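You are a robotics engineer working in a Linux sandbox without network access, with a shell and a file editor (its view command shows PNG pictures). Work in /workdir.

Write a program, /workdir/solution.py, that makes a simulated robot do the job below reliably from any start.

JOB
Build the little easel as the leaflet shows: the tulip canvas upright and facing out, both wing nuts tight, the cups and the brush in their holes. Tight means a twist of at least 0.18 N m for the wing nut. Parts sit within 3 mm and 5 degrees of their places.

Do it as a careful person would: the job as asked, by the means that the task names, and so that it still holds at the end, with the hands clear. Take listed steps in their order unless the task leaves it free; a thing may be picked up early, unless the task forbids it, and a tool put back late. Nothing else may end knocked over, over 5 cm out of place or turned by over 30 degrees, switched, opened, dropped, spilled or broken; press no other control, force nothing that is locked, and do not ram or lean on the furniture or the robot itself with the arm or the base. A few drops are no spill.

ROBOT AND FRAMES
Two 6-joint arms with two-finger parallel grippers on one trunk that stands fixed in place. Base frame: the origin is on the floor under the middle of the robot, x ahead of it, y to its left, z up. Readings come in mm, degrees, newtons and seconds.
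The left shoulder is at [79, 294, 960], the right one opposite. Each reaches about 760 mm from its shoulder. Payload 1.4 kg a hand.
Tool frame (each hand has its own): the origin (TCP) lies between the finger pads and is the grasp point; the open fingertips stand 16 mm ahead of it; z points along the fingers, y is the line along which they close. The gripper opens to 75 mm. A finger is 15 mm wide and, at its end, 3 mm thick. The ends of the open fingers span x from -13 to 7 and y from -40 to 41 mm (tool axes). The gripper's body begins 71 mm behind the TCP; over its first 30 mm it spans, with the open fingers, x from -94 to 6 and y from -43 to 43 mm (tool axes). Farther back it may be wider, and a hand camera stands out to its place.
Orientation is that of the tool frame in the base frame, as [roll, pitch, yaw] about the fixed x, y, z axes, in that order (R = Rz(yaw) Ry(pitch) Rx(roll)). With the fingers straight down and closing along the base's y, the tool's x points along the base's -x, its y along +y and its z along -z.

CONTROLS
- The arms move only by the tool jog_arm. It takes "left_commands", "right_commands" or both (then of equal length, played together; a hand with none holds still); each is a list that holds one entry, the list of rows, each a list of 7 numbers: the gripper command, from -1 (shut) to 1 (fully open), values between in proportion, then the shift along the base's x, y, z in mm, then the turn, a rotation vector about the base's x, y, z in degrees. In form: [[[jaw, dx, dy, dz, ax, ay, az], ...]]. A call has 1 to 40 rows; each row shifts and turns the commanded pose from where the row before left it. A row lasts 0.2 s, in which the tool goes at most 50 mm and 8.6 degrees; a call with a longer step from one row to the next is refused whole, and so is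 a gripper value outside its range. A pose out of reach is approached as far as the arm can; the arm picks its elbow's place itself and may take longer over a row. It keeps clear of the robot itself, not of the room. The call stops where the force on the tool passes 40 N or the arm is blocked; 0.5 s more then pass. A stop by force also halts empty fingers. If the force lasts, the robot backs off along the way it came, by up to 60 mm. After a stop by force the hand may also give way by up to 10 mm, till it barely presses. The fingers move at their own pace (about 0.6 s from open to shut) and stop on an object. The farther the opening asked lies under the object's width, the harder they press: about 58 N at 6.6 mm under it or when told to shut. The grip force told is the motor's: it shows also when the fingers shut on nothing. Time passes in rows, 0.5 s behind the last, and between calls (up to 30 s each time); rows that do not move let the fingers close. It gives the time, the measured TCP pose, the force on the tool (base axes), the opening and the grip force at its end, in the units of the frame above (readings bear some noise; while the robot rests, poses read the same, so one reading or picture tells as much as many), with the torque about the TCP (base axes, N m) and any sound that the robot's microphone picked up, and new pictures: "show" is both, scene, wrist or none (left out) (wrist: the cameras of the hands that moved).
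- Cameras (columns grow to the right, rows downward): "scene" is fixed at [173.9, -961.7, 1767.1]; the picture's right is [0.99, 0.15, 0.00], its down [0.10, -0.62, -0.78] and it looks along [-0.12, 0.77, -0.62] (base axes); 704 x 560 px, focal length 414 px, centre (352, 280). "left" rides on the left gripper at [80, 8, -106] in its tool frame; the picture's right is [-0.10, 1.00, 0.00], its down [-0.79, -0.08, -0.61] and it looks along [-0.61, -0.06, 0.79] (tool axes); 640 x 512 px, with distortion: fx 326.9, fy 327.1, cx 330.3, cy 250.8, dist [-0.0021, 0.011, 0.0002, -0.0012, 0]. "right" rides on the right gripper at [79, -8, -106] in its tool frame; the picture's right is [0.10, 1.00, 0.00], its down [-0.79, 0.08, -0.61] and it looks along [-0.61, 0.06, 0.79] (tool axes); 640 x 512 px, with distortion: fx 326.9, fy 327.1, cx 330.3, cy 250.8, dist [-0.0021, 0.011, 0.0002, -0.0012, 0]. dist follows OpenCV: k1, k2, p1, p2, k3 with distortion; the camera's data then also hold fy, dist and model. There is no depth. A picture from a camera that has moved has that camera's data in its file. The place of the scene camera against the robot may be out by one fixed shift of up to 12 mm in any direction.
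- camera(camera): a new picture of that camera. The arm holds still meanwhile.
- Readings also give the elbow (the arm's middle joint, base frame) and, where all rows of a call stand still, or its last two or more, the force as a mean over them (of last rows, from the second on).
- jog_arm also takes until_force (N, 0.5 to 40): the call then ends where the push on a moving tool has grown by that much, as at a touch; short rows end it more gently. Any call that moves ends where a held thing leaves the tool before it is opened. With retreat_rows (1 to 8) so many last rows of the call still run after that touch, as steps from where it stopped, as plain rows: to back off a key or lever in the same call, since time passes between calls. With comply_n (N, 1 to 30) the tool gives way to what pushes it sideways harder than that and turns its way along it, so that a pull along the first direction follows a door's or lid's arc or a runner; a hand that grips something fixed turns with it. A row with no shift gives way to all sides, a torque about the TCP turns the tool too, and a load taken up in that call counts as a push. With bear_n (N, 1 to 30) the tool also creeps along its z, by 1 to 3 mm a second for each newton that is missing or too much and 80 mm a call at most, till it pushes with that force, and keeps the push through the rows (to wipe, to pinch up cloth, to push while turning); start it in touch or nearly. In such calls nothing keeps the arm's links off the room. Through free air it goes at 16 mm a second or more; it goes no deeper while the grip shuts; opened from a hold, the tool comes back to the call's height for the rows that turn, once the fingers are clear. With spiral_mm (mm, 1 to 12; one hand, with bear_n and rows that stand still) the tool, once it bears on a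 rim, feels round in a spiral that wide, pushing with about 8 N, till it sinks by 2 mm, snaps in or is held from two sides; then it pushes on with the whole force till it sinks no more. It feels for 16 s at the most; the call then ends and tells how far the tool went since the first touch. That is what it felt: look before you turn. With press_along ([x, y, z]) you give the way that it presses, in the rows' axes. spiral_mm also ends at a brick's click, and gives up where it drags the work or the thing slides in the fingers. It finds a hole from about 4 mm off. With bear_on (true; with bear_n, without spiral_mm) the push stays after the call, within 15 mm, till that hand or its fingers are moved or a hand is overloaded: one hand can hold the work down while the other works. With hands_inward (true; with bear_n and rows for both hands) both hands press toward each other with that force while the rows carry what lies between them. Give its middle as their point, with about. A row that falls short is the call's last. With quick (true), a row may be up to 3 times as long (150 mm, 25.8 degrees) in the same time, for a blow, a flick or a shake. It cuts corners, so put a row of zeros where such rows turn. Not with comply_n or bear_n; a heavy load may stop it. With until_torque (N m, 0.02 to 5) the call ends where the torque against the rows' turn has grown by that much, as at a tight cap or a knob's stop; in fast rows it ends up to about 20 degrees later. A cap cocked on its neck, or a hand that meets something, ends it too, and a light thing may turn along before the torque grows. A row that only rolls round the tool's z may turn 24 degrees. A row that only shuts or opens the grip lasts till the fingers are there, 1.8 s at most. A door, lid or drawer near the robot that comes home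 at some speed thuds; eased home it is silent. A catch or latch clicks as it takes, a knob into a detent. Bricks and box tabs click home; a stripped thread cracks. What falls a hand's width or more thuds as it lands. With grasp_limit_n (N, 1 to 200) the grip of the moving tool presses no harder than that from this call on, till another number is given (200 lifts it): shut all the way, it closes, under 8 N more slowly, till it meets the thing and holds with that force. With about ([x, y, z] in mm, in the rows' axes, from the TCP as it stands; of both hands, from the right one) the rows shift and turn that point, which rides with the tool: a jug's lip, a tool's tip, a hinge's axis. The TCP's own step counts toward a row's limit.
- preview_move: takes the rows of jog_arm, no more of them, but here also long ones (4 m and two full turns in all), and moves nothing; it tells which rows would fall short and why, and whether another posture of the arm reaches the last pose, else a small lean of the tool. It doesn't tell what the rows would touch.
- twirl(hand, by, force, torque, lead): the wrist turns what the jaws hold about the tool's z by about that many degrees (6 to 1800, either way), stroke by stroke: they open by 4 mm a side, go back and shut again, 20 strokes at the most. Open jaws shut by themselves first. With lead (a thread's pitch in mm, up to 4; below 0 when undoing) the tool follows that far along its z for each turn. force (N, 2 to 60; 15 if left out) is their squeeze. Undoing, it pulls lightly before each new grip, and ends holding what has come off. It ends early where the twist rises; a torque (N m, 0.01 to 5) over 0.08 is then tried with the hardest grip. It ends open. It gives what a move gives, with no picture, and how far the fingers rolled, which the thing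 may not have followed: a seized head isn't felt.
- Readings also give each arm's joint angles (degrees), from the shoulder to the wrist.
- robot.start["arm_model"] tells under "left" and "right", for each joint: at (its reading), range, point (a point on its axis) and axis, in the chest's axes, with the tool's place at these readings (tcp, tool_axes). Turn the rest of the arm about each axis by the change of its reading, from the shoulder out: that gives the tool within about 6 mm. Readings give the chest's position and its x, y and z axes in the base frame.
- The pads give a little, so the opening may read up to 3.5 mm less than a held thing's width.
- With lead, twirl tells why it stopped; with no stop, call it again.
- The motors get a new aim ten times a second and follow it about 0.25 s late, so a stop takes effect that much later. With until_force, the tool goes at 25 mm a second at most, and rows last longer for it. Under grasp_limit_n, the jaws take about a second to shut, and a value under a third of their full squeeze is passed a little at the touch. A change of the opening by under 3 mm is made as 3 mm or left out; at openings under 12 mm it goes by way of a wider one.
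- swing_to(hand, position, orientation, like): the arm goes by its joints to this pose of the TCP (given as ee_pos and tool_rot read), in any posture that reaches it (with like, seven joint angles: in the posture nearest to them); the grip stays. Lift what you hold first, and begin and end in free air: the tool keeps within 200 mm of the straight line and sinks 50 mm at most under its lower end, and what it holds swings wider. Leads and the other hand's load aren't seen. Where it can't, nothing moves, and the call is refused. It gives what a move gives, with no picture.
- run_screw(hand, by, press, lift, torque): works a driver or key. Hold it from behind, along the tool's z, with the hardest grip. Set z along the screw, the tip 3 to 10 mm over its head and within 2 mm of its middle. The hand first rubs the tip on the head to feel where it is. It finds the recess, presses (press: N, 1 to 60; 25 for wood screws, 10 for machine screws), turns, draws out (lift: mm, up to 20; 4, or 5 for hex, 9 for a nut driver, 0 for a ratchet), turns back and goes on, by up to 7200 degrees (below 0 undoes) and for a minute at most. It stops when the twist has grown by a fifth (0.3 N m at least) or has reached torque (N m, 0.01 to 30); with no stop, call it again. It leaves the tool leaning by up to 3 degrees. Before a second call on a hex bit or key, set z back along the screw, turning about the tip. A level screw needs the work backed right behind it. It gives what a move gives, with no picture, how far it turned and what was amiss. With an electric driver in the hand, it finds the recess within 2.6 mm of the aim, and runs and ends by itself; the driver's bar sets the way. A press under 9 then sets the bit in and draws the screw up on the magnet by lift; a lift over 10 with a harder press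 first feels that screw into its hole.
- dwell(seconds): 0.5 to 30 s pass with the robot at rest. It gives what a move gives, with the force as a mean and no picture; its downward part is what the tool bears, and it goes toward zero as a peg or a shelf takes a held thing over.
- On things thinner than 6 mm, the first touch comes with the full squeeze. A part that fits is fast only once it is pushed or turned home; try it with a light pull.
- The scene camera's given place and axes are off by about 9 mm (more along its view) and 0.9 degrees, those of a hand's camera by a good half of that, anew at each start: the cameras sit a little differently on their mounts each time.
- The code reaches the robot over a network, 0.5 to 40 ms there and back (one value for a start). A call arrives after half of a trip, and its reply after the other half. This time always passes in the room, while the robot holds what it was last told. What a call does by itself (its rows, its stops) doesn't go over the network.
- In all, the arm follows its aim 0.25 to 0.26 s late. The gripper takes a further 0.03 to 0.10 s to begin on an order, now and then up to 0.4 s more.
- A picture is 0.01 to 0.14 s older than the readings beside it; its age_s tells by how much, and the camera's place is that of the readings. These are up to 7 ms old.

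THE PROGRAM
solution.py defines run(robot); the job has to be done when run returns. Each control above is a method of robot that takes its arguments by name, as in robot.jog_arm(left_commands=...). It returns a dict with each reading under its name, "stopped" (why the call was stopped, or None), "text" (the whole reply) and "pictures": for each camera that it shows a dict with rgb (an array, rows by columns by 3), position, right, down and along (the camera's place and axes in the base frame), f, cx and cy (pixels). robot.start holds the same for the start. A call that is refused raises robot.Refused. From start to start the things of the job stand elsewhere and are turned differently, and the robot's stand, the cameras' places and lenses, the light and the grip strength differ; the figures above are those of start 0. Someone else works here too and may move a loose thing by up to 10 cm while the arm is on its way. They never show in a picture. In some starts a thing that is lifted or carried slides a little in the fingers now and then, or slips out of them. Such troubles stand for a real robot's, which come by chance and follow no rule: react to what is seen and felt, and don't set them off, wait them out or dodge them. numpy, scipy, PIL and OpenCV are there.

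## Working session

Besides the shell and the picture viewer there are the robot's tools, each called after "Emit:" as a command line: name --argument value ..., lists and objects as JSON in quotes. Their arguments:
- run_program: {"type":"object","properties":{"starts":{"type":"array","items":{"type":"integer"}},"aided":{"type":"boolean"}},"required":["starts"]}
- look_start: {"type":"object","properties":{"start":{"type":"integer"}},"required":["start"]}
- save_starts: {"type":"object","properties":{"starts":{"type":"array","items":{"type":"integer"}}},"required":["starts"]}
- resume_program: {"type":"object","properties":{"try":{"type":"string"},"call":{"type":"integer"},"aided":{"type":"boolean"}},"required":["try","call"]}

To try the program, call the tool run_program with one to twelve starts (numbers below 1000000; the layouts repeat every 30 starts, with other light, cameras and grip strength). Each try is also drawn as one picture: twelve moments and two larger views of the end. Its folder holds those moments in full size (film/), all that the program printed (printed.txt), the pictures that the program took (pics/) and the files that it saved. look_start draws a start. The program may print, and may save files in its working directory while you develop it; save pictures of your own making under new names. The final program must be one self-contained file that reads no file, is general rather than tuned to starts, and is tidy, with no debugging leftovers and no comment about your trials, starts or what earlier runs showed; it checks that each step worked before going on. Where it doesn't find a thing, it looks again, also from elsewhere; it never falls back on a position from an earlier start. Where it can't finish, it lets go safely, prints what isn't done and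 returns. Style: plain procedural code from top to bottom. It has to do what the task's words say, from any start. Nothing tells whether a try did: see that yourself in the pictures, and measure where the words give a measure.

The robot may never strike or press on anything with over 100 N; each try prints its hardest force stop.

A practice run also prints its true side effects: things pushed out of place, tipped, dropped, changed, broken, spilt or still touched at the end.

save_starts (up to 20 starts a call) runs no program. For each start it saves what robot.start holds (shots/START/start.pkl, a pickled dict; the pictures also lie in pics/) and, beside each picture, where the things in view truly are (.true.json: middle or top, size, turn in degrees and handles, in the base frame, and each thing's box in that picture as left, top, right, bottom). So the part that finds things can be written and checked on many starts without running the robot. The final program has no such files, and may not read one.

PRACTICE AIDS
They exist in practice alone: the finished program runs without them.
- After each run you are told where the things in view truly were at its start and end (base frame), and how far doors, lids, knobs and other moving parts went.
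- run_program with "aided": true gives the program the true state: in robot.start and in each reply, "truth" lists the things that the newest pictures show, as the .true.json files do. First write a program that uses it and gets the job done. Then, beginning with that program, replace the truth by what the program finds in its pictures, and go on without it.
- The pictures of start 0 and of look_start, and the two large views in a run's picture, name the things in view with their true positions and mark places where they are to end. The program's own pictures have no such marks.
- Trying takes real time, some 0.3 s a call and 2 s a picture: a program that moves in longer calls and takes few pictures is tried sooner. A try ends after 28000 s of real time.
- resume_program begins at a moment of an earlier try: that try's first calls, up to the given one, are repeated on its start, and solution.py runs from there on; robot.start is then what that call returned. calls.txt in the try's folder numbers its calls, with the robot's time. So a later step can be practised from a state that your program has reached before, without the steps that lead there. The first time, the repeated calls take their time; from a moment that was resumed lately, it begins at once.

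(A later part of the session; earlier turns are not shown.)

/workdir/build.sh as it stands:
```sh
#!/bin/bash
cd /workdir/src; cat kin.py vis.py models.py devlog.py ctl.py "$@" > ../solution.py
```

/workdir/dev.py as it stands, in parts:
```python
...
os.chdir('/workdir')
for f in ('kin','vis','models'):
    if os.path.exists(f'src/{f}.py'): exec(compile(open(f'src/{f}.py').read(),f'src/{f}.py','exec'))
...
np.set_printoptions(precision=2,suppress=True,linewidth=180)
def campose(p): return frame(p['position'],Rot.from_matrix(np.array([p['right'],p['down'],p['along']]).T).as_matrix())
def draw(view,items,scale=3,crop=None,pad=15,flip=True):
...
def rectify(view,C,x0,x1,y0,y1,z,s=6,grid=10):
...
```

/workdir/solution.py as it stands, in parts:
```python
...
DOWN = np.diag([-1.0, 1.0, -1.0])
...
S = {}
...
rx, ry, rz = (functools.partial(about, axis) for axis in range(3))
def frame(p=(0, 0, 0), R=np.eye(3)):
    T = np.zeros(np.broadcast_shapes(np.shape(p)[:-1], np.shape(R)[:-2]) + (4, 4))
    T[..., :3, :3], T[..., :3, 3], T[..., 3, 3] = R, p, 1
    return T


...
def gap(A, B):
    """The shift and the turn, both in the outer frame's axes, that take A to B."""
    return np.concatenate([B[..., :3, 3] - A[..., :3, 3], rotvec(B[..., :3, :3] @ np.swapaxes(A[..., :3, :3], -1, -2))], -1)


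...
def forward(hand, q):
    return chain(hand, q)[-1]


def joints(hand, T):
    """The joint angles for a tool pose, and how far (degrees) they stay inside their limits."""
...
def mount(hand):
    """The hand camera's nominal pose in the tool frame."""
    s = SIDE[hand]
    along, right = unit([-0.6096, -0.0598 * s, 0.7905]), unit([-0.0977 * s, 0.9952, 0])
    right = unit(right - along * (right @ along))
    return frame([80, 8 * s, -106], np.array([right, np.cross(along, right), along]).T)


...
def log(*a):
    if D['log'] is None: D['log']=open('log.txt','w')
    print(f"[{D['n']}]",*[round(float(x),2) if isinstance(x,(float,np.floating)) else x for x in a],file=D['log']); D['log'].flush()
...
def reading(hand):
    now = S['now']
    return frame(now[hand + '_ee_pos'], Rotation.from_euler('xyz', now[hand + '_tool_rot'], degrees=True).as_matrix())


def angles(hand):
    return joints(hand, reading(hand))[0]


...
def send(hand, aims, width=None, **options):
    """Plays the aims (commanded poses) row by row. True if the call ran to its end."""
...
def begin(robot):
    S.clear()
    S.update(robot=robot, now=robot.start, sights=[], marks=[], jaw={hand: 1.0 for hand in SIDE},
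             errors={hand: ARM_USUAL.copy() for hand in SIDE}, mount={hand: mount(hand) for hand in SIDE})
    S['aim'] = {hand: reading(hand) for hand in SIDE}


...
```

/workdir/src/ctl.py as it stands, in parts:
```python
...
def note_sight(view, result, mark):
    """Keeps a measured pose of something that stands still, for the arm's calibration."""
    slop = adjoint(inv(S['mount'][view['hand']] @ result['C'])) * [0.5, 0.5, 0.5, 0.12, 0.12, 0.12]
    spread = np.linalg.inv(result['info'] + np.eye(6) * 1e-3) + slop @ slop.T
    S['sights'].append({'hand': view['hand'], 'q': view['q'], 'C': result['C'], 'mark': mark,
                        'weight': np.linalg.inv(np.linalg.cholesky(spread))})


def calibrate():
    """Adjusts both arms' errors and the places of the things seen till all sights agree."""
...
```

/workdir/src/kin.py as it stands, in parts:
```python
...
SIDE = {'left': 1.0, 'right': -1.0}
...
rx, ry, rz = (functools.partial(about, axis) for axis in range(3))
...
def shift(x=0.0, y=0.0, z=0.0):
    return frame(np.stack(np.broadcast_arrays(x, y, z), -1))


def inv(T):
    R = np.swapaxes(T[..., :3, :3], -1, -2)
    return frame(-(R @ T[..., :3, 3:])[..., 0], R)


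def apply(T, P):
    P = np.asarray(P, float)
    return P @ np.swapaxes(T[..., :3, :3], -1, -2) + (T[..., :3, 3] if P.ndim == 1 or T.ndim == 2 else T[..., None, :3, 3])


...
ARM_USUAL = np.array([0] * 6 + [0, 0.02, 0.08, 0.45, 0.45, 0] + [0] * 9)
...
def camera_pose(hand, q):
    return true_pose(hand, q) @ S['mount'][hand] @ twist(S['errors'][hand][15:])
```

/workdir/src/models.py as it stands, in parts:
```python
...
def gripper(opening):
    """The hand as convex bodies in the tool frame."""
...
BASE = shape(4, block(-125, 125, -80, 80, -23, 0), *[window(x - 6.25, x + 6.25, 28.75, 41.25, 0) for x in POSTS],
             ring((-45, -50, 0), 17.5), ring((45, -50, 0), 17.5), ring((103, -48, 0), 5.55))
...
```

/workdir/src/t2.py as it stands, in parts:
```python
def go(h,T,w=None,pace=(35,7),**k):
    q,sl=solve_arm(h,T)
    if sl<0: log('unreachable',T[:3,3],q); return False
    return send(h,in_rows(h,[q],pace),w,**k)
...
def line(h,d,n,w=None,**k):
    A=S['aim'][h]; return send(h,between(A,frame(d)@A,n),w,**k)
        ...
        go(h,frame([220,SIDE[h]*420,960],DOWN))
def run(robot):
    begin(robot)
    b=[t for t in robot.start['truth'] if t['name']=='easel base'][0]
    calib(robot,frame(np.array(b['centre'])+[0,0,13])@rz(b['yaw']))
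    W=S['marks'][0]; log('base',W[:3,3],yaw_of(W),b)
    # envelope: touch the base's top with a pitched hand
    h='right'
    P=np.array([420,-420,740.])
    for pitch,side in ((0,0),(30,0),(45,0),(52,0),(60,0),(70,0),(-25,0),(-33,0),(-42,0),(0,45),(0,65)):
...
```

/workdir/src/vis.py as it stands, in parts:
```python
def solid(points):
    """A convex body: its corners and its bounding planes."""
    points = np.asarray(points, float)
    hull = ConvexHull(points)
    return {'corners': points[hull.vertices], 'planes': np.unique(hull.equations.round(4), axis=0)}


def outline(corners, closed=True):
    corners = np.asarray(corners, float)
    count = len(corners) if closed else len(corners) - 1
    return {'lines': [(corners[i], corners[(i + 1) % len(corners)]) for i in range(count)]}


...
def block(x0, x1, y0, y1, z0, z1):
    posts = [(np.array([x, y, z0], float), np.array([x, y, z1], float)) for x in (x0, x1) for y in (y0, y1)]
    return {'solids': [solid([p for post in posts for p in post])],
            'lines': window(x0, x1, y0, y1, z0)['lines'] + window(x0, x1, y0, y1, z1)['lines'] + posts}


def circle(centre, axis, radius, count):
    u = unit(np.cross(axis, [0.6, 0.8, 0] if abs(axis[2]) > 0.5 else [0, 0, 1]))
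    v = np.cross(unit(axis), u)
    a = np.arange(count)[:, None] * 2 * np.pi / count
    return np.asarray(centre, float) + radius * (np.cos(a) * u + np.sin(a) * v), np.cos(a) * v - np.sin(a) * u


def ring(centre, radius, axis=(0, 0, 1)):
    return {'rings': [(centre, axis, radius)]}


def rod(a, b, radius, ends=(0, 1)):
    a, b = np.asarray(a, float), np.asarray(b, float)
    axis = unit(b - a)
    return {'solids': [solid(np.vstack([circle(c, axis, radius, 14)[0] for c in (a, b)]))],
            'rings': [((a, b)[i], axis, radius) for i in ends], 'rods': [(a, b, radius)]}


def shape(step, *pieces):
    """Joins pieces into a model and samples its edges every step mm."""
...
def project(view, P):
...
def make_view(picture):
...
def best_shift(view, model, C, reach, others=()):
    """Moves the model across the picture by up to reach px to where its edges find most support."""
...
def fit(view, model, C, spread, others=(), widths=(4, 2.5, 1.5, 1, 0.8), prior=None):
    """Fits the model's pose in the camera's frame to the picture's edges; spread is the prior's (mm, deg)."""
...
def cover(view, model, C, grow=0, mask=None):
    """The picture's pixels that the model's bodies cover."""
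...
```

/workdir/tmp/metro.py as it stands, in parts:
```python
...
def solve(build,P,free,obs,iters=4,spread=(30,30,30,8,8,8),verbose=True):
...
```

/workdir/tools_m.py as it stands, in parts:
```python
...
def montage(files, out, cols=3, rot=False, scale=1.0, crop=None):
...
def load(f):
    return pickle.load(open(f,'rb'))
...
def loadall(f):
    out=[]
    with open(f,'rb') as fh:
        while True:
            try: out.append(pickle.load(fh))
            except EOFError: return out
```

```bash
cd /workdir
python3 - <<'EOF'
s=open('/workdir/src/t2.py').read()
s=s[:s.index('def run(robot)')]
open('/workdir/src/dev1.py','w').write(s)
EOF
cat > src/t3.py <<'EOF'
def run(robot):
    begin(robot); h='left'
    def rep(tag): log(tag,(angles(h)-joints(h,S['aim'][h])[0]),gap(S['aim'][h],reading(h))[:3],S['now'][h+'_force'])
    def still(n): send(h,np.array([S['aim'][h]]*n))
    rng=np.random.default_rng(0)
    for k in range(6):
        T=frame([rng.uniform(330,420),rng.uniform(0,200),930],(rz(rng.uniform(-90,0))@ry(-rng.uniform(10,40)))[:3,:3]@DOWN)
        go(h,T); rep('go')
        if k%3==0:
            for n in (1,1,3,5): still(n); rep('still%d'%n)
        elif k%3==1:
            S['now']=robot.dwell(seconds=1); rep('dwell')
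            S['now']=robot.dwell(seconds=3); rep('dwell')
        else:
            q=joints(h,S['aim'][h])[0]; amp=np.array([.5,.8,1.2,1.2,.8,.6])
            send(h,forward(h,q+np.array([1,1,-.7,-.7,.45,.45,-.25,-.25,0,0])[:,None]*amp)); rep('dither')
        line(h,[0,0,-20],5); rep('down')
        line(h,[0,0,-4],4); rep('down')
        still(2); rep('still')
        for d in ([1,0,0],[1,0,0],[-1,0,0],[-1,0,0],[0,1,0],[0,-1,0]):
            if k<3: line(h,d,1)
            else:
                A=frame(d)@S['aim'][h]; send(h,np.array([A]*3))
            rep(str(d))
EOF
./build.sh dev1.py t3.py
```

```text
(no output)
```

Emit:
run_program --starts '[17]' --aided true

```text
start 17: the program ran to its end; ended at 91 s after 74 calls; force stops 0; side effects: none; picture: runs/011_start17/film.png
truly, at the start (base frame, mm): easel base middle [368.0, -155.0, 753.0], turned -90.0 degrees; canvas ledge middle [397.0, -537.0, 753.0], turned 83.0 degrees; tulip canvas middle [475.0, 60.0, 790.0], turned -90.0 degrees; canvas clamp middle [379.0, 80.0, 746.0], turned -90.0 degrees; easel crossbar middle [291.0, -459.0, 746.0], turned 78.0 degrees; red paintbrush middle [465.0, -380.0, 809.0], turned -90.0 degrees; easel upright middle [300.0, 97.0, 748.0], turned 86.0 degrees; dipper cup middle [323.0, -337.0, 761.0], turned -106.0 degrees; easel upright middle [186.0, 52.0, 748.0], turned 92.0 degrees; ledge peg middle [240.0, -267.0, 747.0], turned 65.0 degrees; washer middle [465.0, -480.0, 757.0], turned -90.0 degrees; dipper cup middle [205.0, -138.0, 761.0], turned 172.0 degrees; wing nut middle [228.0, -353.0, 748.0], turned -76.0 degrees; wing nut middle [487.0, -124.0, 748.0], turned -170.0 degrees
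truly, at the end (base frame, mm): easel base middle [368.0, -155.0, 753.0], turned -90.0 degrees; canvas ledge middle [397.0, -537.0, 753.0], turned 83.0 degrees; tulip canvas middle [475.0, 60.0, 790.0], turned -90.0 degrees; canvas clamp middle [379.0, 80.0, 746.0], turned -90.0 degrees; easel crossbar middle [291.0, -459.0, 746.0], turned 78.0 degrees; red paintbrush middle [465.0, -380.0, 809.0], turned -90.0 degrees; easel upright middle [300.0, 97.0, 748.0], turned 86.0 degrees; dipper cup middle [323.0, -337.0, 761.0], turned -106.0 degrees; easel upright middle [186.0, 52.0, 748.0], turned 92.0 degrees; ledge peg middle [240.0, -267.0, 747.0], turned 65.0 degrees; washer middle [465.0, -480.0, 757.0], turned -90.0 degrees; dipper cup middle [205.0, -138.0, 761.0], turned 172.0 degrees; wing nut middle [228.0, -353.0, 748.0], turned -76.0 degrees; wing nut middle [487.0, -124.0, 748.0], turned -170.0 degrees
```

```bash
cd /workdir && cat runs/011_start17/log.txt | cut -c1-130
```

```text
[1] go [ 0.19 -0.26  0.11 -0.17  0.32  0.03] [ 0.01 -0.53  1.33] [2.3, -1.6, 0.5]
[2] still1 [ 0.2  -0.28  0.19 -0.22  0.32  0.04] [-0.09 -0.53  1.13] [0.5, -1.2, 0.4]
[3] still1 [ 0.2  -0.28  0.19 -0.22  0.32  0.04] [-0.09 -0.53  1.13] [-0.3, -0.9, 0.1]
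[4] still3 [ 0.2  -0.28  0.19 -0.22  0.32  0.04] [-0.09 -0.53  1.13] [0.2, -1.4, 0.5]
[5] still5 [ 0.18 -0.29  0.21 -0.23  0.32  0.03] [-0.09 -0.43  1.13] [0.5, -0.3, 0.4]
[6] down [ 0.19 -0.3  -0.08  0.05  0.33  0.13] [ 0.01 -0.53  2.43] [-1.1, 0.1, 1.0]
[7] down [ 0.09 -0.14 -0.23  0.28  0.26  0.  ] [0.11 0.07 2.03] [-1.7, 0.3, 0.0]
[8] still [ 0.13 -0.2  -0.13  0.16  0.33  0.05] [ 0.11 -0.03  2.03] [-0.5, 0.3, 0.7]
[9] [1, 0, 0] [ 0.19 -0.24  0.09  0.12  0.35  0.09] [-0.79  0.17  1.33] [-1.9, 1.0, -0.8]
[10] [1, 0, 0] [ 0.21 -0.45  0.36 -0.02  0.28  0.13] [-1.49  0.17  1.53] [-2.2, 1.3, -0.4]
[11] [-1, 0, 0] [ 0.13 -0.26  0.05  0.12  0.26  0.04] [-0.49  0.17  1.63] [-1.5, 1.8, -0.6]
[12] [-1, 0, 0] [ 0.07 -0.1  -0.13  0.06  0.32 -0.01] [0.61 0.07 1.33] [1.9, -2.3, 2.8]
[13] [0, 1, 0] [ 0.13  0.06 -0.24  0.22  0.28  0.12] [ 0.01 -0.23  0.73] [1.7, -1.2, 0.4]
[14] [0, -1, 0] [ 0.1  -0.08  0.01  0.11  0.27 -0.01] [-0.29  0.37  0.53] [-2.2, 0.6, -0.5]
[15] go [ 0.04  0.26 -0.08  0.12 -0.05 -0.13] [-0.27 -0.22 -1.29] [4.9, -2.3, 1.0]
[15] dwell [ 0.01  0.22  0.08 -0.01 -0.01 -0.07] [-0.47  0.08 -1.79] [1.1, -1.2, -0.4]
[15] dwell [ 0.01  0.2   0.11 -0.01 -0.01 -0.06] [-0.57  0.08 -1.79] [0.7, -0.7, 0.6]
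[16] down [ 0.08 -0.35  0.09  0.    0.07 -0.07] [-0.27 -0.22  1.61] [1.0, -0.2, 1.3]
[17] down [ 0.03 -0.3  -0.13  0.26  0.12 -0.05] [0.03 0.18 2.11] [-0.4, -0.2, 0.4]
[18] still [ 0.03 -0.3  -0.13  0.26  0.12 -0.05] [0.03 0.18 2.11] [0.0, -0.5, 0.2]
[19] [1, 0, 0] [-0.06 -0.36  0.03  0.2  -0.03 -0.14] [-0.47  0.58  1.71] [-1.7, -0.3, 1.9]
[20] [1, 0, 0] [ 0.11 -0.36  0.32  0.08  0.12 -0.02] [-1.77  0.18  0.21] [0.5, -0.4, -1.1]
[21] [-1, 0, 0] [ 0.12 -0.17  0.14  0.07  0.13 -0.01] [-0.97 -0.12  0.11] [0.8, -1.0, 0.6]
[22] [-1, 0, 0] [ 0.07 -0.03  0.07  0.23  0.06 -0.1 ] [-1.27  0.18 -0.59] [1.8, -0.7, 0.6]
[23] [0, 1, 0] [0.12 0.02 0.04 0.18 0.14 0.04] [-1.07 -0.12 -0.69] [1.6, -0.4, 0.4]
[24] [0, -1, 0] [ 0.23  0.04  0.02  0.2   0.09 -0.05] [-1.27 -0.82 -0.69] [1.6, 0.3, 0.3]
[25] go [-0.15 -0.34  0.16  0.07 -0.08 -0.08] [-0.64  0.96  1.19] [0.9, -0.9, 1.3]
[26] dither [ 0.26 -0.01  0.02 -0.11  0.06  0.13] [-0.14 -1.54 -0.01] [4.3, -1.5, 1.9]
[27] down [ 0.16 -0.44  0.16  0.08  0.06  0.12] [-1.04 -0.54  1.79] [-5.4, 2.0, -0.7]
[28] down [ 0.08 -0.39 -0.09  0.18  0.05  0.04] [-0.04 -0.34  2.59] [0.6, 0.2, 1.4]
[29] still [ 0.08 -0.39 -0.08  0.16  0.05  0.04] [-0.04 -0.34  2.49] [0.4, 0.4, 0.7]
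[30] [1, 0, 0] [ 0.09 -0.26  0.08  0.17  0.04  0.06] [-1.04 -0.14  1.09] [-1.9, 0.4, 0.3]
[31] [1, 0, 0] [ 0.09 -0.36  0.34  0.02  0.14  0.06] [-1.54  0.36  0.59] [-1.9, -0.3, -1.3]
[32] [-1, 0, 0] [ 0.02 -0.25  0.14  0.    0.13 -0.02] [-0.44  0.46  0.79] [2.7, -1.1, 1.8]
[33] [-1, 0, 0] [ 0.05 -0.04  0.15 -0.11  0.13  0.02] [-0.24  0.16 -0.41] [0.9, -0.8, 0.3]
[34] [0, 1, 0] [ 0.14  0.02  0.07 -0.09  0.15  0.1 ] [-0.14 -0.44 -0.41] [1.1, -0.9, 0.7]
[35] [0, -1, 0] [ 0.03 -0.01  0.08  0.02  0.12 -0.  ] [-0.44  0.36 -0.31] [0.9, -0.4, -1.1]
[36] go [ 0.01 -0.64  0.87 -0.42 -0.25 -0.31] [-1.58  0.56  0.89] [1.8, -1.5, 0.8]
[37] still1 [ 0.   -0.57  0.75 -0.28 -0.25 -0.22] [-1.68  0.66  0.79] [-0.9, 1.6, -0.6]
[38] still1 [ 0.   -0.57  0.75 -0.28 -0.25 -0.22] [-1.68  0.66  0.79] [-0.7, 1.0, 0.0]
[39] still3 [ 0.   -0.57  0.75 -0.28 -0.25 -0.22] [-1.68  0.66  0.79] [-1.2, 0.2, -1.5]
[40] still5 [ 0.   -0.57  0.75 -0.28 -0.25 -0.22] [-1.68  0.66  0.79] [-0.2, 0.4, -0.4]
[41] down [ 0.05 -0.52  0.19 -0.07 -0.26 -0.2 ] [-0.78 -0.64  3.09] [1.7, -1.6, 0.8]
[42] down [-0.09 -0.34  0.24  0.   -0.25 -0.21] [-0.58  0.66  1.39] [-6.9, 4.8, -1.9]
[43] still [ 0.05 -0.51  0.46 -0.14 -0.21 -0.19] [-1.38  0.06  1.69] [-1.8, 0.4, -0.9]
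[44] [1, 0, 0] [ 0.13 -0.7   0.79 -0.26 -0.19 -0.11] [-2.38  0.06  1.69] [-1.1, 1.3, -0.7]
[45] [1, 0, 0] [ 0.06 -0.41  0.38 -0.15 -0.21 -0.17] [-1.18 -0.24  1.39] [-1.7, 1.2, 0.6]
[46] [-1, 0, 0] [ 0.03 -0.22  0.06 -0.03 -0.22 -0.2 ] [-0.48 -0.54  1.39] [1.2, -0.2, 0.6]
[47] [-1, 0, 0] [-0.02 -0.12  0.34 -0.18 -0.19 -0.23] [-0.68  0.26 -0.61] [0.1, -0.1, -0.1]
[48] [0, 1, 0] [ 0.08  0.05  0.05 -0.07 -0.16 -0.14] [-0.68 -0.74 -0.61] [1.1, -1.0, 0.5]
[49] [0, -1, 0] [-0.02 -0.12  0.34 -0.18 -0.19 -0.23] [-0.68  0.26 -0.61] [1.5, -0.2, 0.4]
[50] go [ 0.34  0.25 -0.21  0.11  0.51  0.38] [-0.3  -1.11 -0.77] [3.6, -2.3, 0.2]
[50] dwell [ 0.29  0.25 -0.17  0.15  0.55  0.31] [-0.4  -0.51 -1.07] [1.8, -1.0, -0.8]
[50] dwell [ 0.29  0.22 -0.13  0.14  0.55  0.31] [-0.5  -0.41 -1.07] [2.0, -0.5, 0.6]
[51] down [ 0.3  -0.44  0.05  0.14  0.55  0.34] [-0.9  -0.31  2.43] [0.5, -0.4, 0.8]
[52] down [ 0.3  -0.41 -0.01  0.13  0.6   0.26] [-0.5  -0.31  2.53] [0.0, -1.0, 0.7]
[53] still [ 0.3  -0.41 -0.01  0.13  0.6   0.26] [-0.5  -0.31  2.53] [-0.2, 0.0, 0.5]
[54] [1, 0, 0] [ 0.26 -0.42  0.32 -0.    0.51  0.27] [-1.5   0.19  1.03] [-1.5, 1.0, -0.5]
[55] [1, 0, 0] [ 0.28 -0.33  0.22 -0.    0.51  0.29] [-1.2  -0.11  0.93] [-0.7, 0.2, -0.4]
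[56] [-1, 0, 0] [ 0.25 -0.14 -0.04  0.08  0.5   0.26] [-0.3  -0.31  0.93] [1.4, -0.4, 0.1]
[57] [-1, 0, 0] [ 0.23 -0.   -0.03  0.02  0.55  0.22] [-0.1  -0.11  0.03] [0.9, -0.4, 0.8]
[58] [0, 1, 0] [0.33 0.01 0.12 0.04 0.65 0.36] [-1.2  -0.11 -0.87] [1.9, -1.2, 0.8]
[59] [0, -1, 0] [0.28 0.   0.15 0.11 0.52 0.21] [-1.5   0.09 -0.97] [1.4, 0.1, 0.1]
[60] go [ 0.    0.13 -0.04  0.12  0.   -0.31] [-0.12  0.47 -0.82] [1.8, -0.4, 0.0]
[61] dither [ 0.07  0.02 -0.04  0.01 -0.06 -0.03] [-0.32 -0.53  0.08] [0.1, -1.0, 1.7]
[62] down [ 0.04 -0.64  0.16  0.04 -0.11 -0.03] [-0.72 -0.03  3.18] [0.3, -0.4, 0.7]
[63] down [ 0.04 -0.41 -0.08  0.15 -0.14 -0.02] [-0.32 -0.63  2.88] [-0.6, -0.1, 1.2]
[64] still [ 0.03 -0.42 -0.05  0.12 -0.14 -0.03] [-0.32 -0.53  2.78] [-0.2, 0.0, 0.6]
[65] [1, 0, 0] [ 0.06 -0.36  0.21 -0.19 -0.08  0.09] [-0.52 -0.43  1.38] [0.2, 0.1, 0.7]
[66] [1, 0, 0] [ 0.13 -0.52  0.36 -0.13  0.05  0.15] [-1.22  0.07  1.58] [-0.2, 0.7, 0.2]
[67] [-1, 0, 0] [ 0.04 -0.37  0.17 -0.11  0.01  0.08] [-0.32 -0.13  1.58] [-1.0, 1.2, 0.0]
[68] [-1, 0, 0] [ 0.03 -0.24 -0.03 -0.05 -0.05 -0.02] [ 0.18 -0.63  1.78] [-0.4, -0.2, 0.4]
[69] [0, 1, 0] [ 0.03 -0.14  0.14 -0.13 -0.1   0.  ] [-0.42 -0.23  0.28] [0.5, -0.4, 0.3]
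[70] [0, -1, 0] [-0.02 -0.28  0.33 -0.2  -0.17 -0.12] [-0.72  0.37  0.18] [-0.8, -0.4, -0.3]
```

```bash
cd /workdir && cat runs/010_start2/pics/005_left.json; echo; cat >> dev.py <<'EOF'
import json
def run_views(d):
    """views of a run (lazy): list of dicts with 'file'"""
    vs=loadall(d+'/views.pk'); fs=[f for f in sorted(glob.glob(d+'/pics/*.png')) if not os.path.basename(f).startswith('000_') and ('left.png' in f or 'right.png' in f)]
    if len(fs)!=len(vs): print('count mismatch',len(fs),len(vs))
    for v,f in zip(vs,fs): v['file']=f
    return vs
def full(v):
    w=make_view({'rgb':cv2.imread(v['file'])[:,:,::-1],'f':v['fx'],'fy':v['fy'],'cx':v['cx'],'cy':v['cy'],'dist':v['dist']}); w.update(v)
    w['blocked']=cover(w,gripper(round(v['opening'])),inv(v['mount']),3); return w
def rd(r,h): return frame(r[h+'_ee_pos'],Rotation.from_euler('xyz',r[h+'_tool_rot'],degrees=True).as_matrix())
def log(*a): pass
EOF
sed -i "s/for f in ('kin','vis','models'):/for f in ('kin','vis','models','ctl','plan','find'):/; s/Rot.from_matrix/Rotation.from_matrix/" dev.py
cat > tmp/c2.py <<'EOF'
exec(open('/workdir/dev.py').read())
vs=run_views('runs/010_start2')
S.update(sights=[],marks=[shift(481,126,766)@rz(-96)],errors={h:ARM_USUAL.copy() for h in SIDE},mount={v['hand']:v['mount'] for v in vs})
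for v in vs[3:9]+vs[12:18]:
    v=full(v); C=best_shift(v,BASE,inv(camera_pose(v['hand'],v['q']))@S['marks'][0],45); r=fit(v,BASE,C,[30,30,30,8,8,8],widths=(8,6,4,2.5,1.5,1,.8)); print(r['support'])
    note_sight(v,r,0); calibrate()
pickle.dump({k:S[k] for k in ('errors','mount','marks')},open('tmp/s2.pk','wb'))
d=load('runs/007_start2/001_base.pkl'); v=make_view(d['pic']); h=d['cam']; v['blocked']=cover(v,gripper(75),inv(S['mount'][h]),3)
P=camera_pose(h,joints(h,rd(d,h))[0]); r=fit(v,BASE,inv(P)@S['marks'][0],[5,5,5,2,2,2]); print(gap(S['marks'][0],P@r['C']),r['support'])
EOF
python3 tmp/c2.py
```

```text
{"position": [140.8, 428.2, 1068.2], "right": [0.0994, 0.9951, 0.0028], "down": [0.7857, -0.0803, 0.6134], "along": [0.6107, -0.0587, -0.7898], "f": 326.9, "cx": 330.3, "cy": 250.8, "fy": 327.1, "dist": [-0.0021, 0.011, 0.0002, -0.0012, 0], "model": "radial", "age_s": 0.099}
0.9949748743718593
1.0
0.9588574216615718
0.9946236559139785
0.9762982355483558
0.9759615384615384
0.9943820224719101
0.9770114942528736
0.9710144927536232
0.9776951672862454
0.9757093342379864
0.9932432432432432
[-0.6   2.54 -0.42 -0.04  0.03  0.24] 1.0
```

```bash
cd /workdir && cat > tmp/m5.py <<'EOF'
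exec(open('/workdir/tmp/metro.py').read())
S.update(load('tmp/s2.pk'))
def V(n):
    d=load(glob.glob(f'runs/007_start2/{n:03d}_*.pkl')[0]); v=make_view(d['pic']); h=d['cam']; v['blocked']=cover(v,gripper(75),inv(S['mount'][h]),3)
    v['pose']=camera_pose(h,joints(h,rd(d,h))[0]); return v
XZ=rx(90); YZ=rz(-90)@rx(90)
EOF
cat > tmp/t.py <<'EOF'
exec(open('/workdir/tmp/m5.py').read())
W=shift(325+8,-195-4,740)@rz(15); ims=[]
for n in (24,25,26,27):
    v=V(n); uv=project(v,apply(inv(v['pose'])@W,[0,0,8])).astype(int); print(n,uv,apply(inv(W),v['pose'][:3,3]))
    ims.append(cv2.resize(v['rgb'][max(0,uv[1]-45):uv[1]+45,uv[0]-45:uv[0]+45,::-1][::-1,::-1].astype(np.uint8),(400,400),interpolation=cv2.INTER_CUBIC))
W=shift(515+6,-135-4,740)
for n in (36,37):
    v=V(n); print(n,apply(inv(W),v['pose'][:3,3])); ims.append(np.ascontiguousarray(v['rgb'][0:300,130:530,::-1][::-1,::-1].astype(np.uint8)))
for n in (18,19):
    v=V(n); print(n,v['pose'][:3,3]); ims.append(cv2.resize(v['rgb'][:,:,::-1][::-1,::-1].astype(np.uint8),(400,320)))
montage(ims,'tmp/a.png',4)
EOF
python3 tmp/t.py
```

```text
24 [337 135] [-60.08  13.54 177.32]
25 [335 139] [-29.75 -44.91 180.72]
26 [336 138] [-131.44   34.06  120.77]
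27 [326 129] [-33.54 111.47 142.85]
36 [-138.59  -24.55  134.56]
37 [-64.96  74.38 151.97]
18 [391.48 374.96 958.9 ]
19 [473.69 251.08 979.7 ]
```

View /workdir/tmp/a.png

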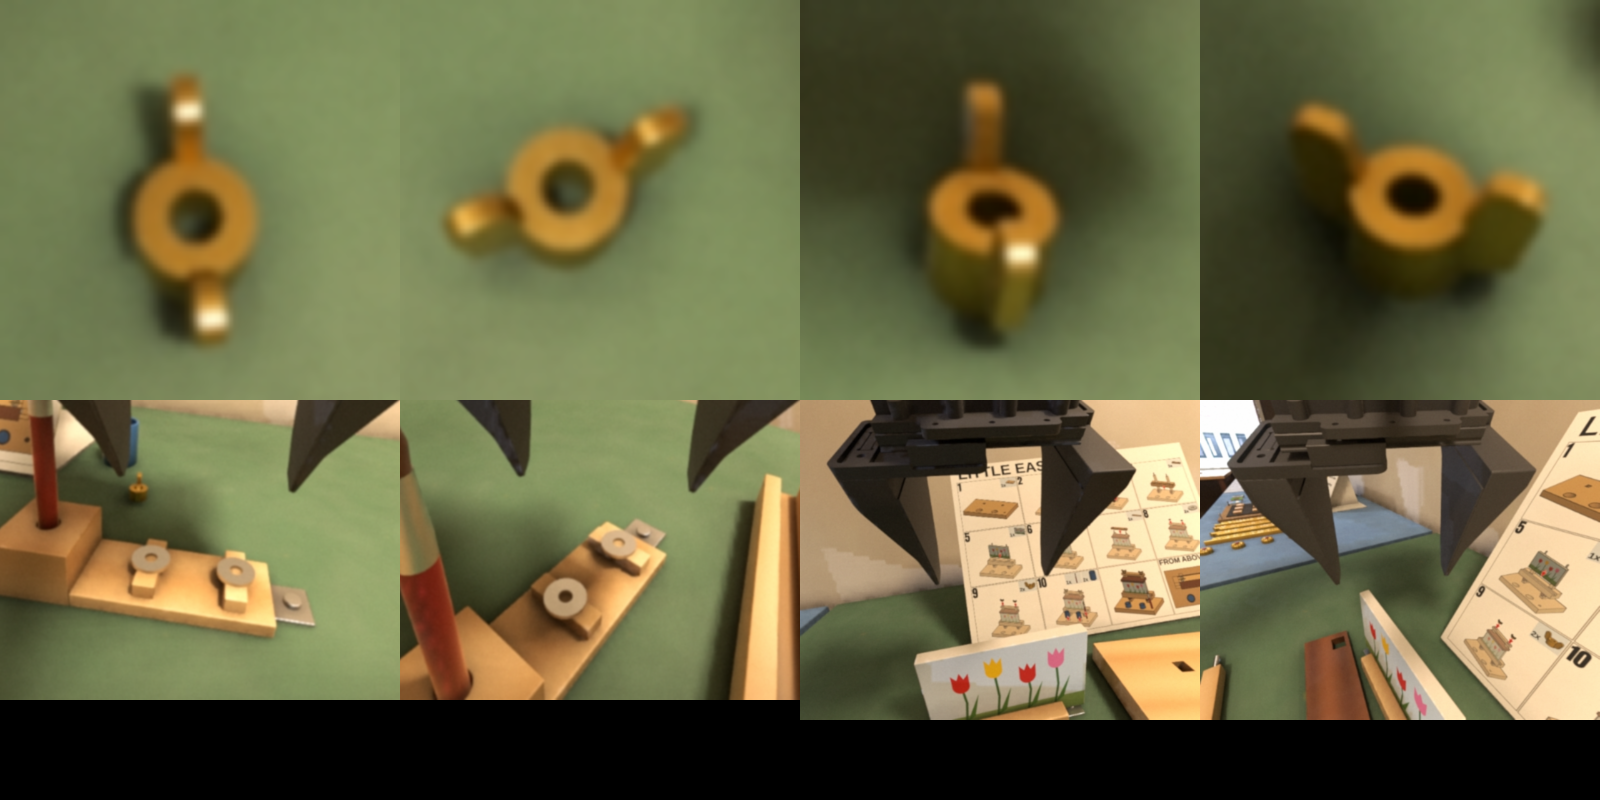

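```bash
cd /workdir && python3 - <<'EOF'
s=open('src/vis.py').read()
s=s.replace('''def circle(centre''','''def prism(corners, offset):
    """A flat convex outline pulled out by offset."""
    near, far = np.asarray(corners, float), np.asarray(corners, float) + offset
    return {'solids': [solid(np.vstack([near, far]))], 'lines': outline(near)['lines'] + outline(far)['lines']}


def circle(centre''',1)
open('src/vis.py','w').write(s)
EOF
cat > tmp/t.py <<'EOF'
exec(open('/workdir/tmp/m5.py').read())
def hub(r,h,hr): return shape(1,rod((0,0,0),(0,0,h),r),ring((0,0,h),hr))
W=shift(325+8,-195-4,740)@rz(15); obs=[]; P=dict(r=7,h=9,hr=3)
for n in (24,25,26,27):
    v=V(n); C=best_shift(v,hub(**P),inv(v['pose'])@W,12); sp=(5,5,1,.2,.2,.2); obs.append([v,fit(v,hub(**P),C,sp)['C'],sp])
solve(hub,P,['r','h','hr'],obs,6)
ims=[rectify(obs[3][0],obs[3][1]@shift(0,1.7)@XZ,-20,20,-3,20,0,18,5),rectify(obs[1][0],obs[1][1]@shift(0,-1.7)@XZ,-20,20,-3,20,0,18,5),rectify(obs[0][0],obs[0][1],-20,20,-11,12,15,18,5)]
def rack(w,y0,y1,h,bw,b0,b1,bh,rl,rw,rh,wr,hr,wz,r1):
    return shape(2.5,block(-w,w,y0,y1,0,h),block(-bw,bw,b0,b1,0,bh),*[block(-rl,rl,y-rw,y+rw,h,rh) for y in (-55,-100)],*[rod((0,y,wz-2),(0,y,wz),wr,(1,)) for y in (-55,-100)],*[ring((0,y,wz),hr) for y in (-55,-100)],rod((0,0,bh),(0,0,85),r1,()))
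P=dict(w=22,y0=-122,y1=-22,h=7,bw=22,b0=-22,b1=22,bh=30,rl=18,rw=5,rh=16,wr=10,hr=3.5,wz=18,r1=5)
W=shift(515+8,-80-4,740); obs=[]
for n in (36,37,25):
    v=V(n); C=best_shift(v,rack(**P),inv(v['pose'])@W,12); sp=(5,5,1,.2,.2,1); obs.append([v,fit(v,rack(**P),C,sp)['C'],sp])
M=solve(rack,P,list(P),obs,8)
ims+=[draw(o[0],[(M,o[1])],720) for o in obs[:2]]
v=V(38); ims.append(rectify(v,inv(v['pose'])@obs[0][0]['pose']@obs[0][1]@YZ@rz(90),-140,0,-25,25,0,5,10))
montage(ims,'tmp/a.png',3,scale=.85)
EOF
python3 tmp/t.py
```

```text
{'r': '6.87+-0.02', 'h': '9.51+-0.13', 'hr': '3.14+-0.04'}
support [np.float64(0.82), np.float64(0.83), np.float64(0.76), np.float64(0.78)]
{'w': '22.11+-0.03', 'y0': '-119.94+-0.06', 'y1': '-20.51+-0.09', 'h': '6.34+-0.06', 'bw': '22.17+-0.05', 'b0': '-19.87+-0.04', 'b1': '19.79+-0.11', 'bh': '28.73+-0.09', 'rl': '17.94+-0.04', 'rw': '5.30+-0.03', 'rh': '14.39+-0.08', 'wr': '10.11+-0.03', 'hr': '3.43+-0.04', 'wz': '16.62+-0.07', 'r1': '4.69+-0.02'}
support [np.float64(0.86), np.float64(0.77), np.float64(0.78)]
```

View /workdir/tmp/a.png

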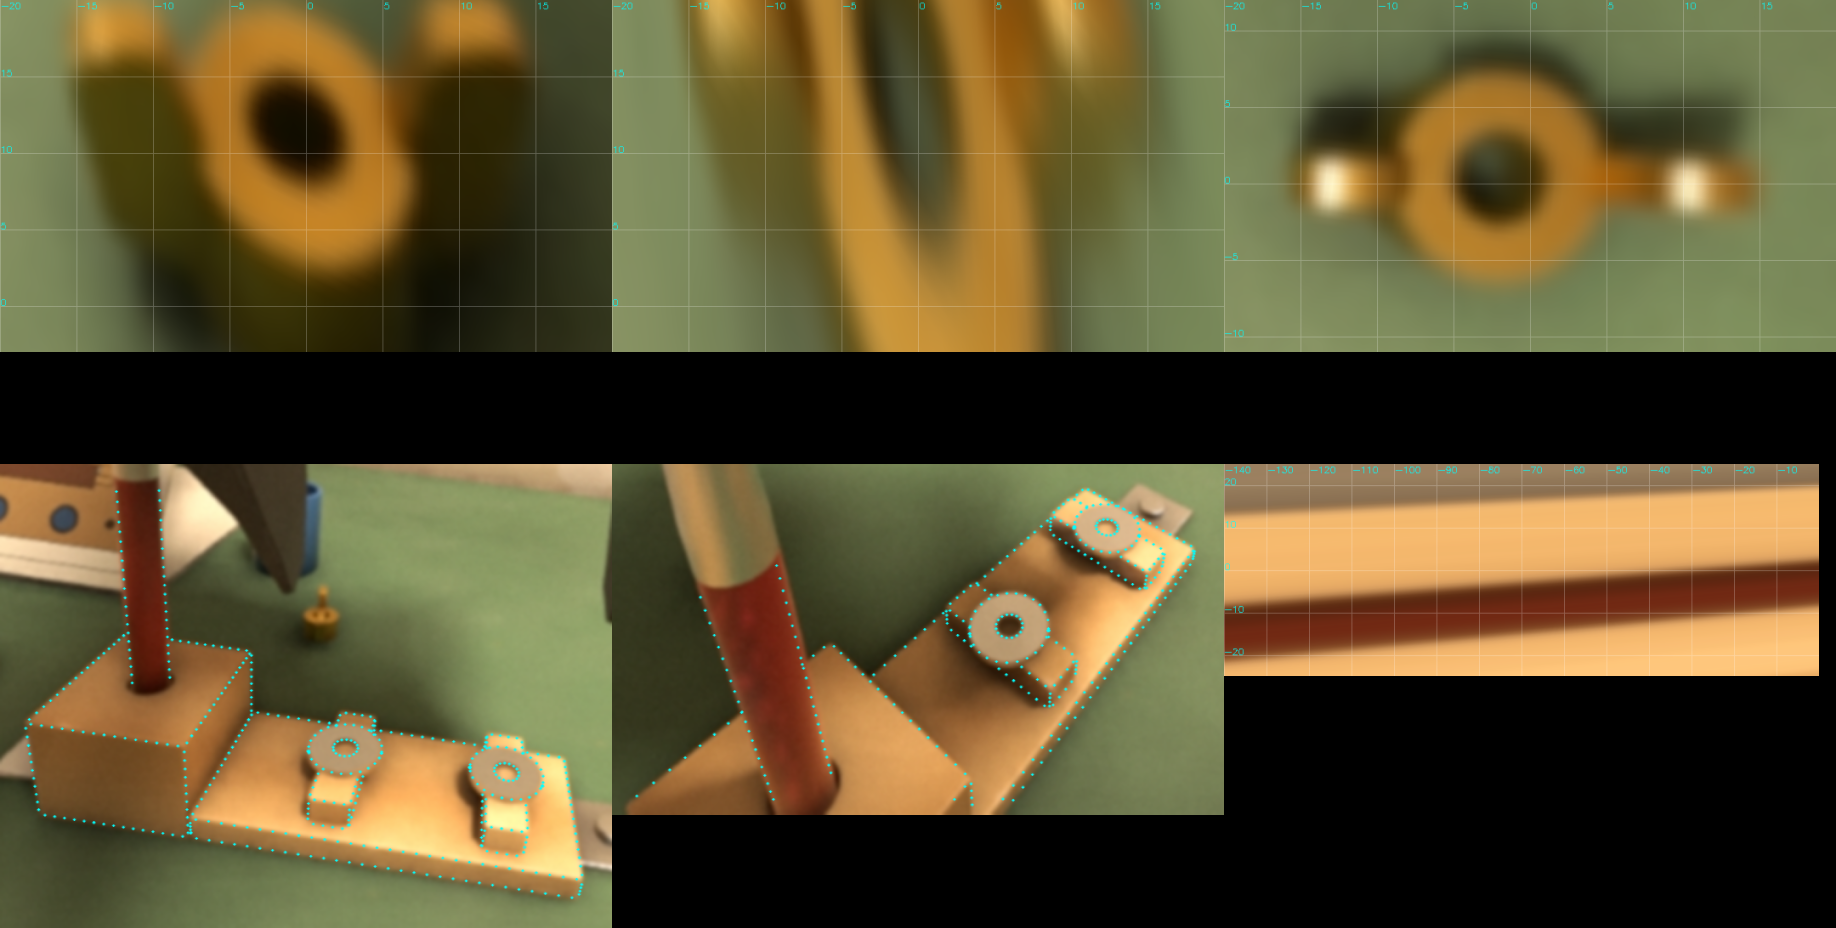

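```bash
cd /workdir && cat > tmp/t.py <<'EOF'
exec(open('/workdir/tmp/m5.py').read())
def cup(r,rb,h,ri): 
    return shape(2,{'solids':rod((0,0,0),(0,0,h),r)['solids'],'rods':rod((0,0,0),(0,0,h),r)['rods']},ring((0,0,0),rb+0.05),ring((0,0,h),r),ring((0,0,h),ri))
W=shift(302+8,-261-4,740); obs=[]; P=dict(r=16.5,rb=16.5,h=42,ri=14.5)
for n in (28,29,30,31):
    v=V(n); C=best_shift(v,cup(**P),inv(v['pose'])@W,12); sp=(5,5,1,.2,.2,.2); obs.append([v,fit(v,cup(**P),C,sp)['C'],sp])
M=solve(cup,P,list(P),obs,6)
ims=[draw(o[0],[(M,o[1])],400) for o in obs[1:3]]
v=V(38); ims.append(rectify(v,inv(v['pose'])@shift(523,-84,740)@YZ,-25,25,40,140,0,5,10))
v=V(18); ims.append(rectify(v,inv(v['pose'])@shift(533-6,356,740)@YZ,-100,100,-10,100,0,3,10))
v=V(19); ims.append(np.ascontiguousarray(cv2.resize(v['rgb'][0:220,200:450,::-1][::-1,::-1].astype(np.uint8),None,fx=2.2,fy=2.2)))
v=V(16); ims.append(np.ascontiguousarray(v['rgb'][:,:,::-1][::-1,::-1].astype(np.uint8)))
montage(ims,'tmp/a.png',3,scale=.85)
EOF
python3 tmp/t.py
```

```text
{'r': '16.42+-0.03', 'rb': '16.33+-0.07', 'h': '41.87+-0.14', 'ri': '14.53+-0.03'}
support [np.float64(0.94), np.float64(0.92), np.float64(0.86), np.float64(0.79)]
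```

View /workdir/tmp/a.png

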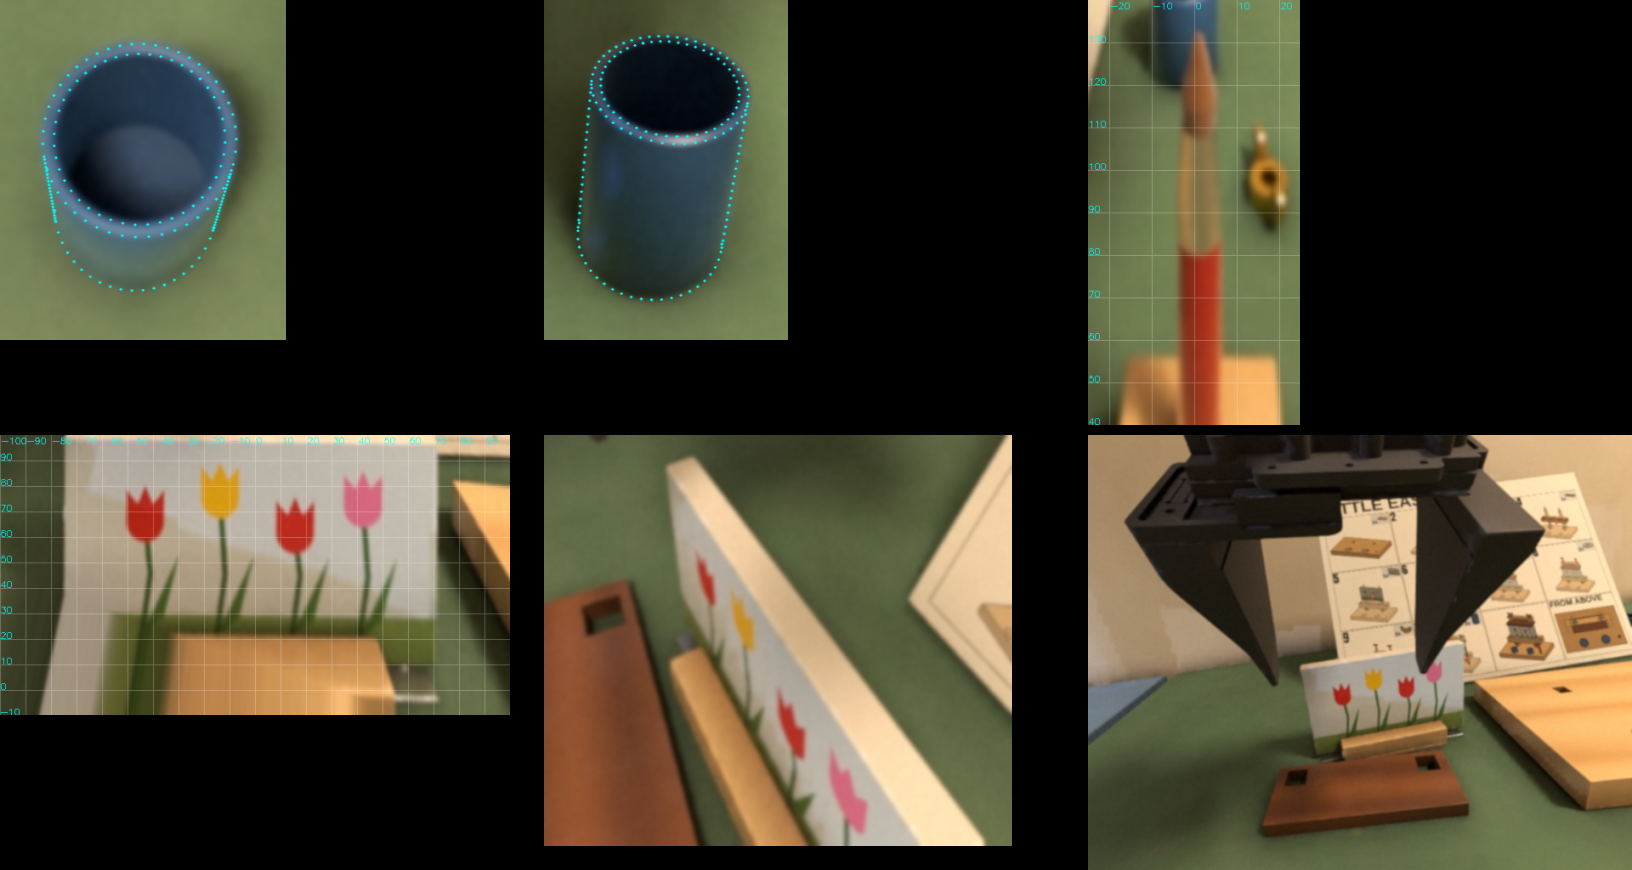

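```bash
cd /workdir && cat > tmp/t.py <<'EOF'
exec(open('/workdir/tmp/m5.py').read())
def cv_(L,t,H,a,y0,y1,h,x0):
    return shape(3,block(-L,L,-t,t,5,H),block(x0-a,x0+a,y0,y1,0,h))
W=shift(525+8,360-3,740)@rz(-90); obs=[]; P=dict(L=75,t=6,H=95,a=42,y0=-18,y1=-7,h=19,x0=0)
for n in (14,15,16,17,18,19):
    v=V(n); C=best_shift(v,cv_(**P),inv(v['pose'])@W,12); sp=(5,5,1,.3,.3,1); r=fit(v,cv_(**P),C,sp); print(n,r['count'],r['support'],gap(W,v['pose']@r['C']))
    if r['count']>60: obs.append([v,r['C'],sp])
M=solve(cv_,P,list(P),obs,8)
montage([draw(o[0],[(M,o[1])],500) for o in obs],'tmp/a.png',3)
EOF
python3 tmp/t.py
```

```text
14 243 0.62515729771895 [ 2.29  2.53 -0.86  0.65  0.12 -0.03]
15 283 0.7072168336689079 [ 2.75  1.97 -0.58  0.44  0.07 -0.27]
16 243 0.7212388364396101 [ 5.31  2.82 -0.24  0.27 -0.45 -0.53]
17 248 0.5613699610297342 [ 2.39  2.02 -0.12  0.24  0.11 -0.89]
18 155 0.7898550577716956 [ 3.22  1.04 -0.45  0.37 -0.03 -0.51]
19 168 0.7662841399988817 [ 1.54  0.35  1.12 -0.02  0.15 -0.56]
{'L': '75.19+-0.08', 't': '6.01+-0.02', 'H': '93.78+-0.12', 'a': '42.48+-0.23', 'y0': '-21.70+-0.09', 'y1': '-7.41+-0.09', 'h': '17.04+-0.10', 'x0': '0.68+-0.23'}
support [np.float64(0.8), np.float64(0.77), np.float64(0.76), np.float64(0.76), np.float64(0.85), np.float64(0.9)]
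```

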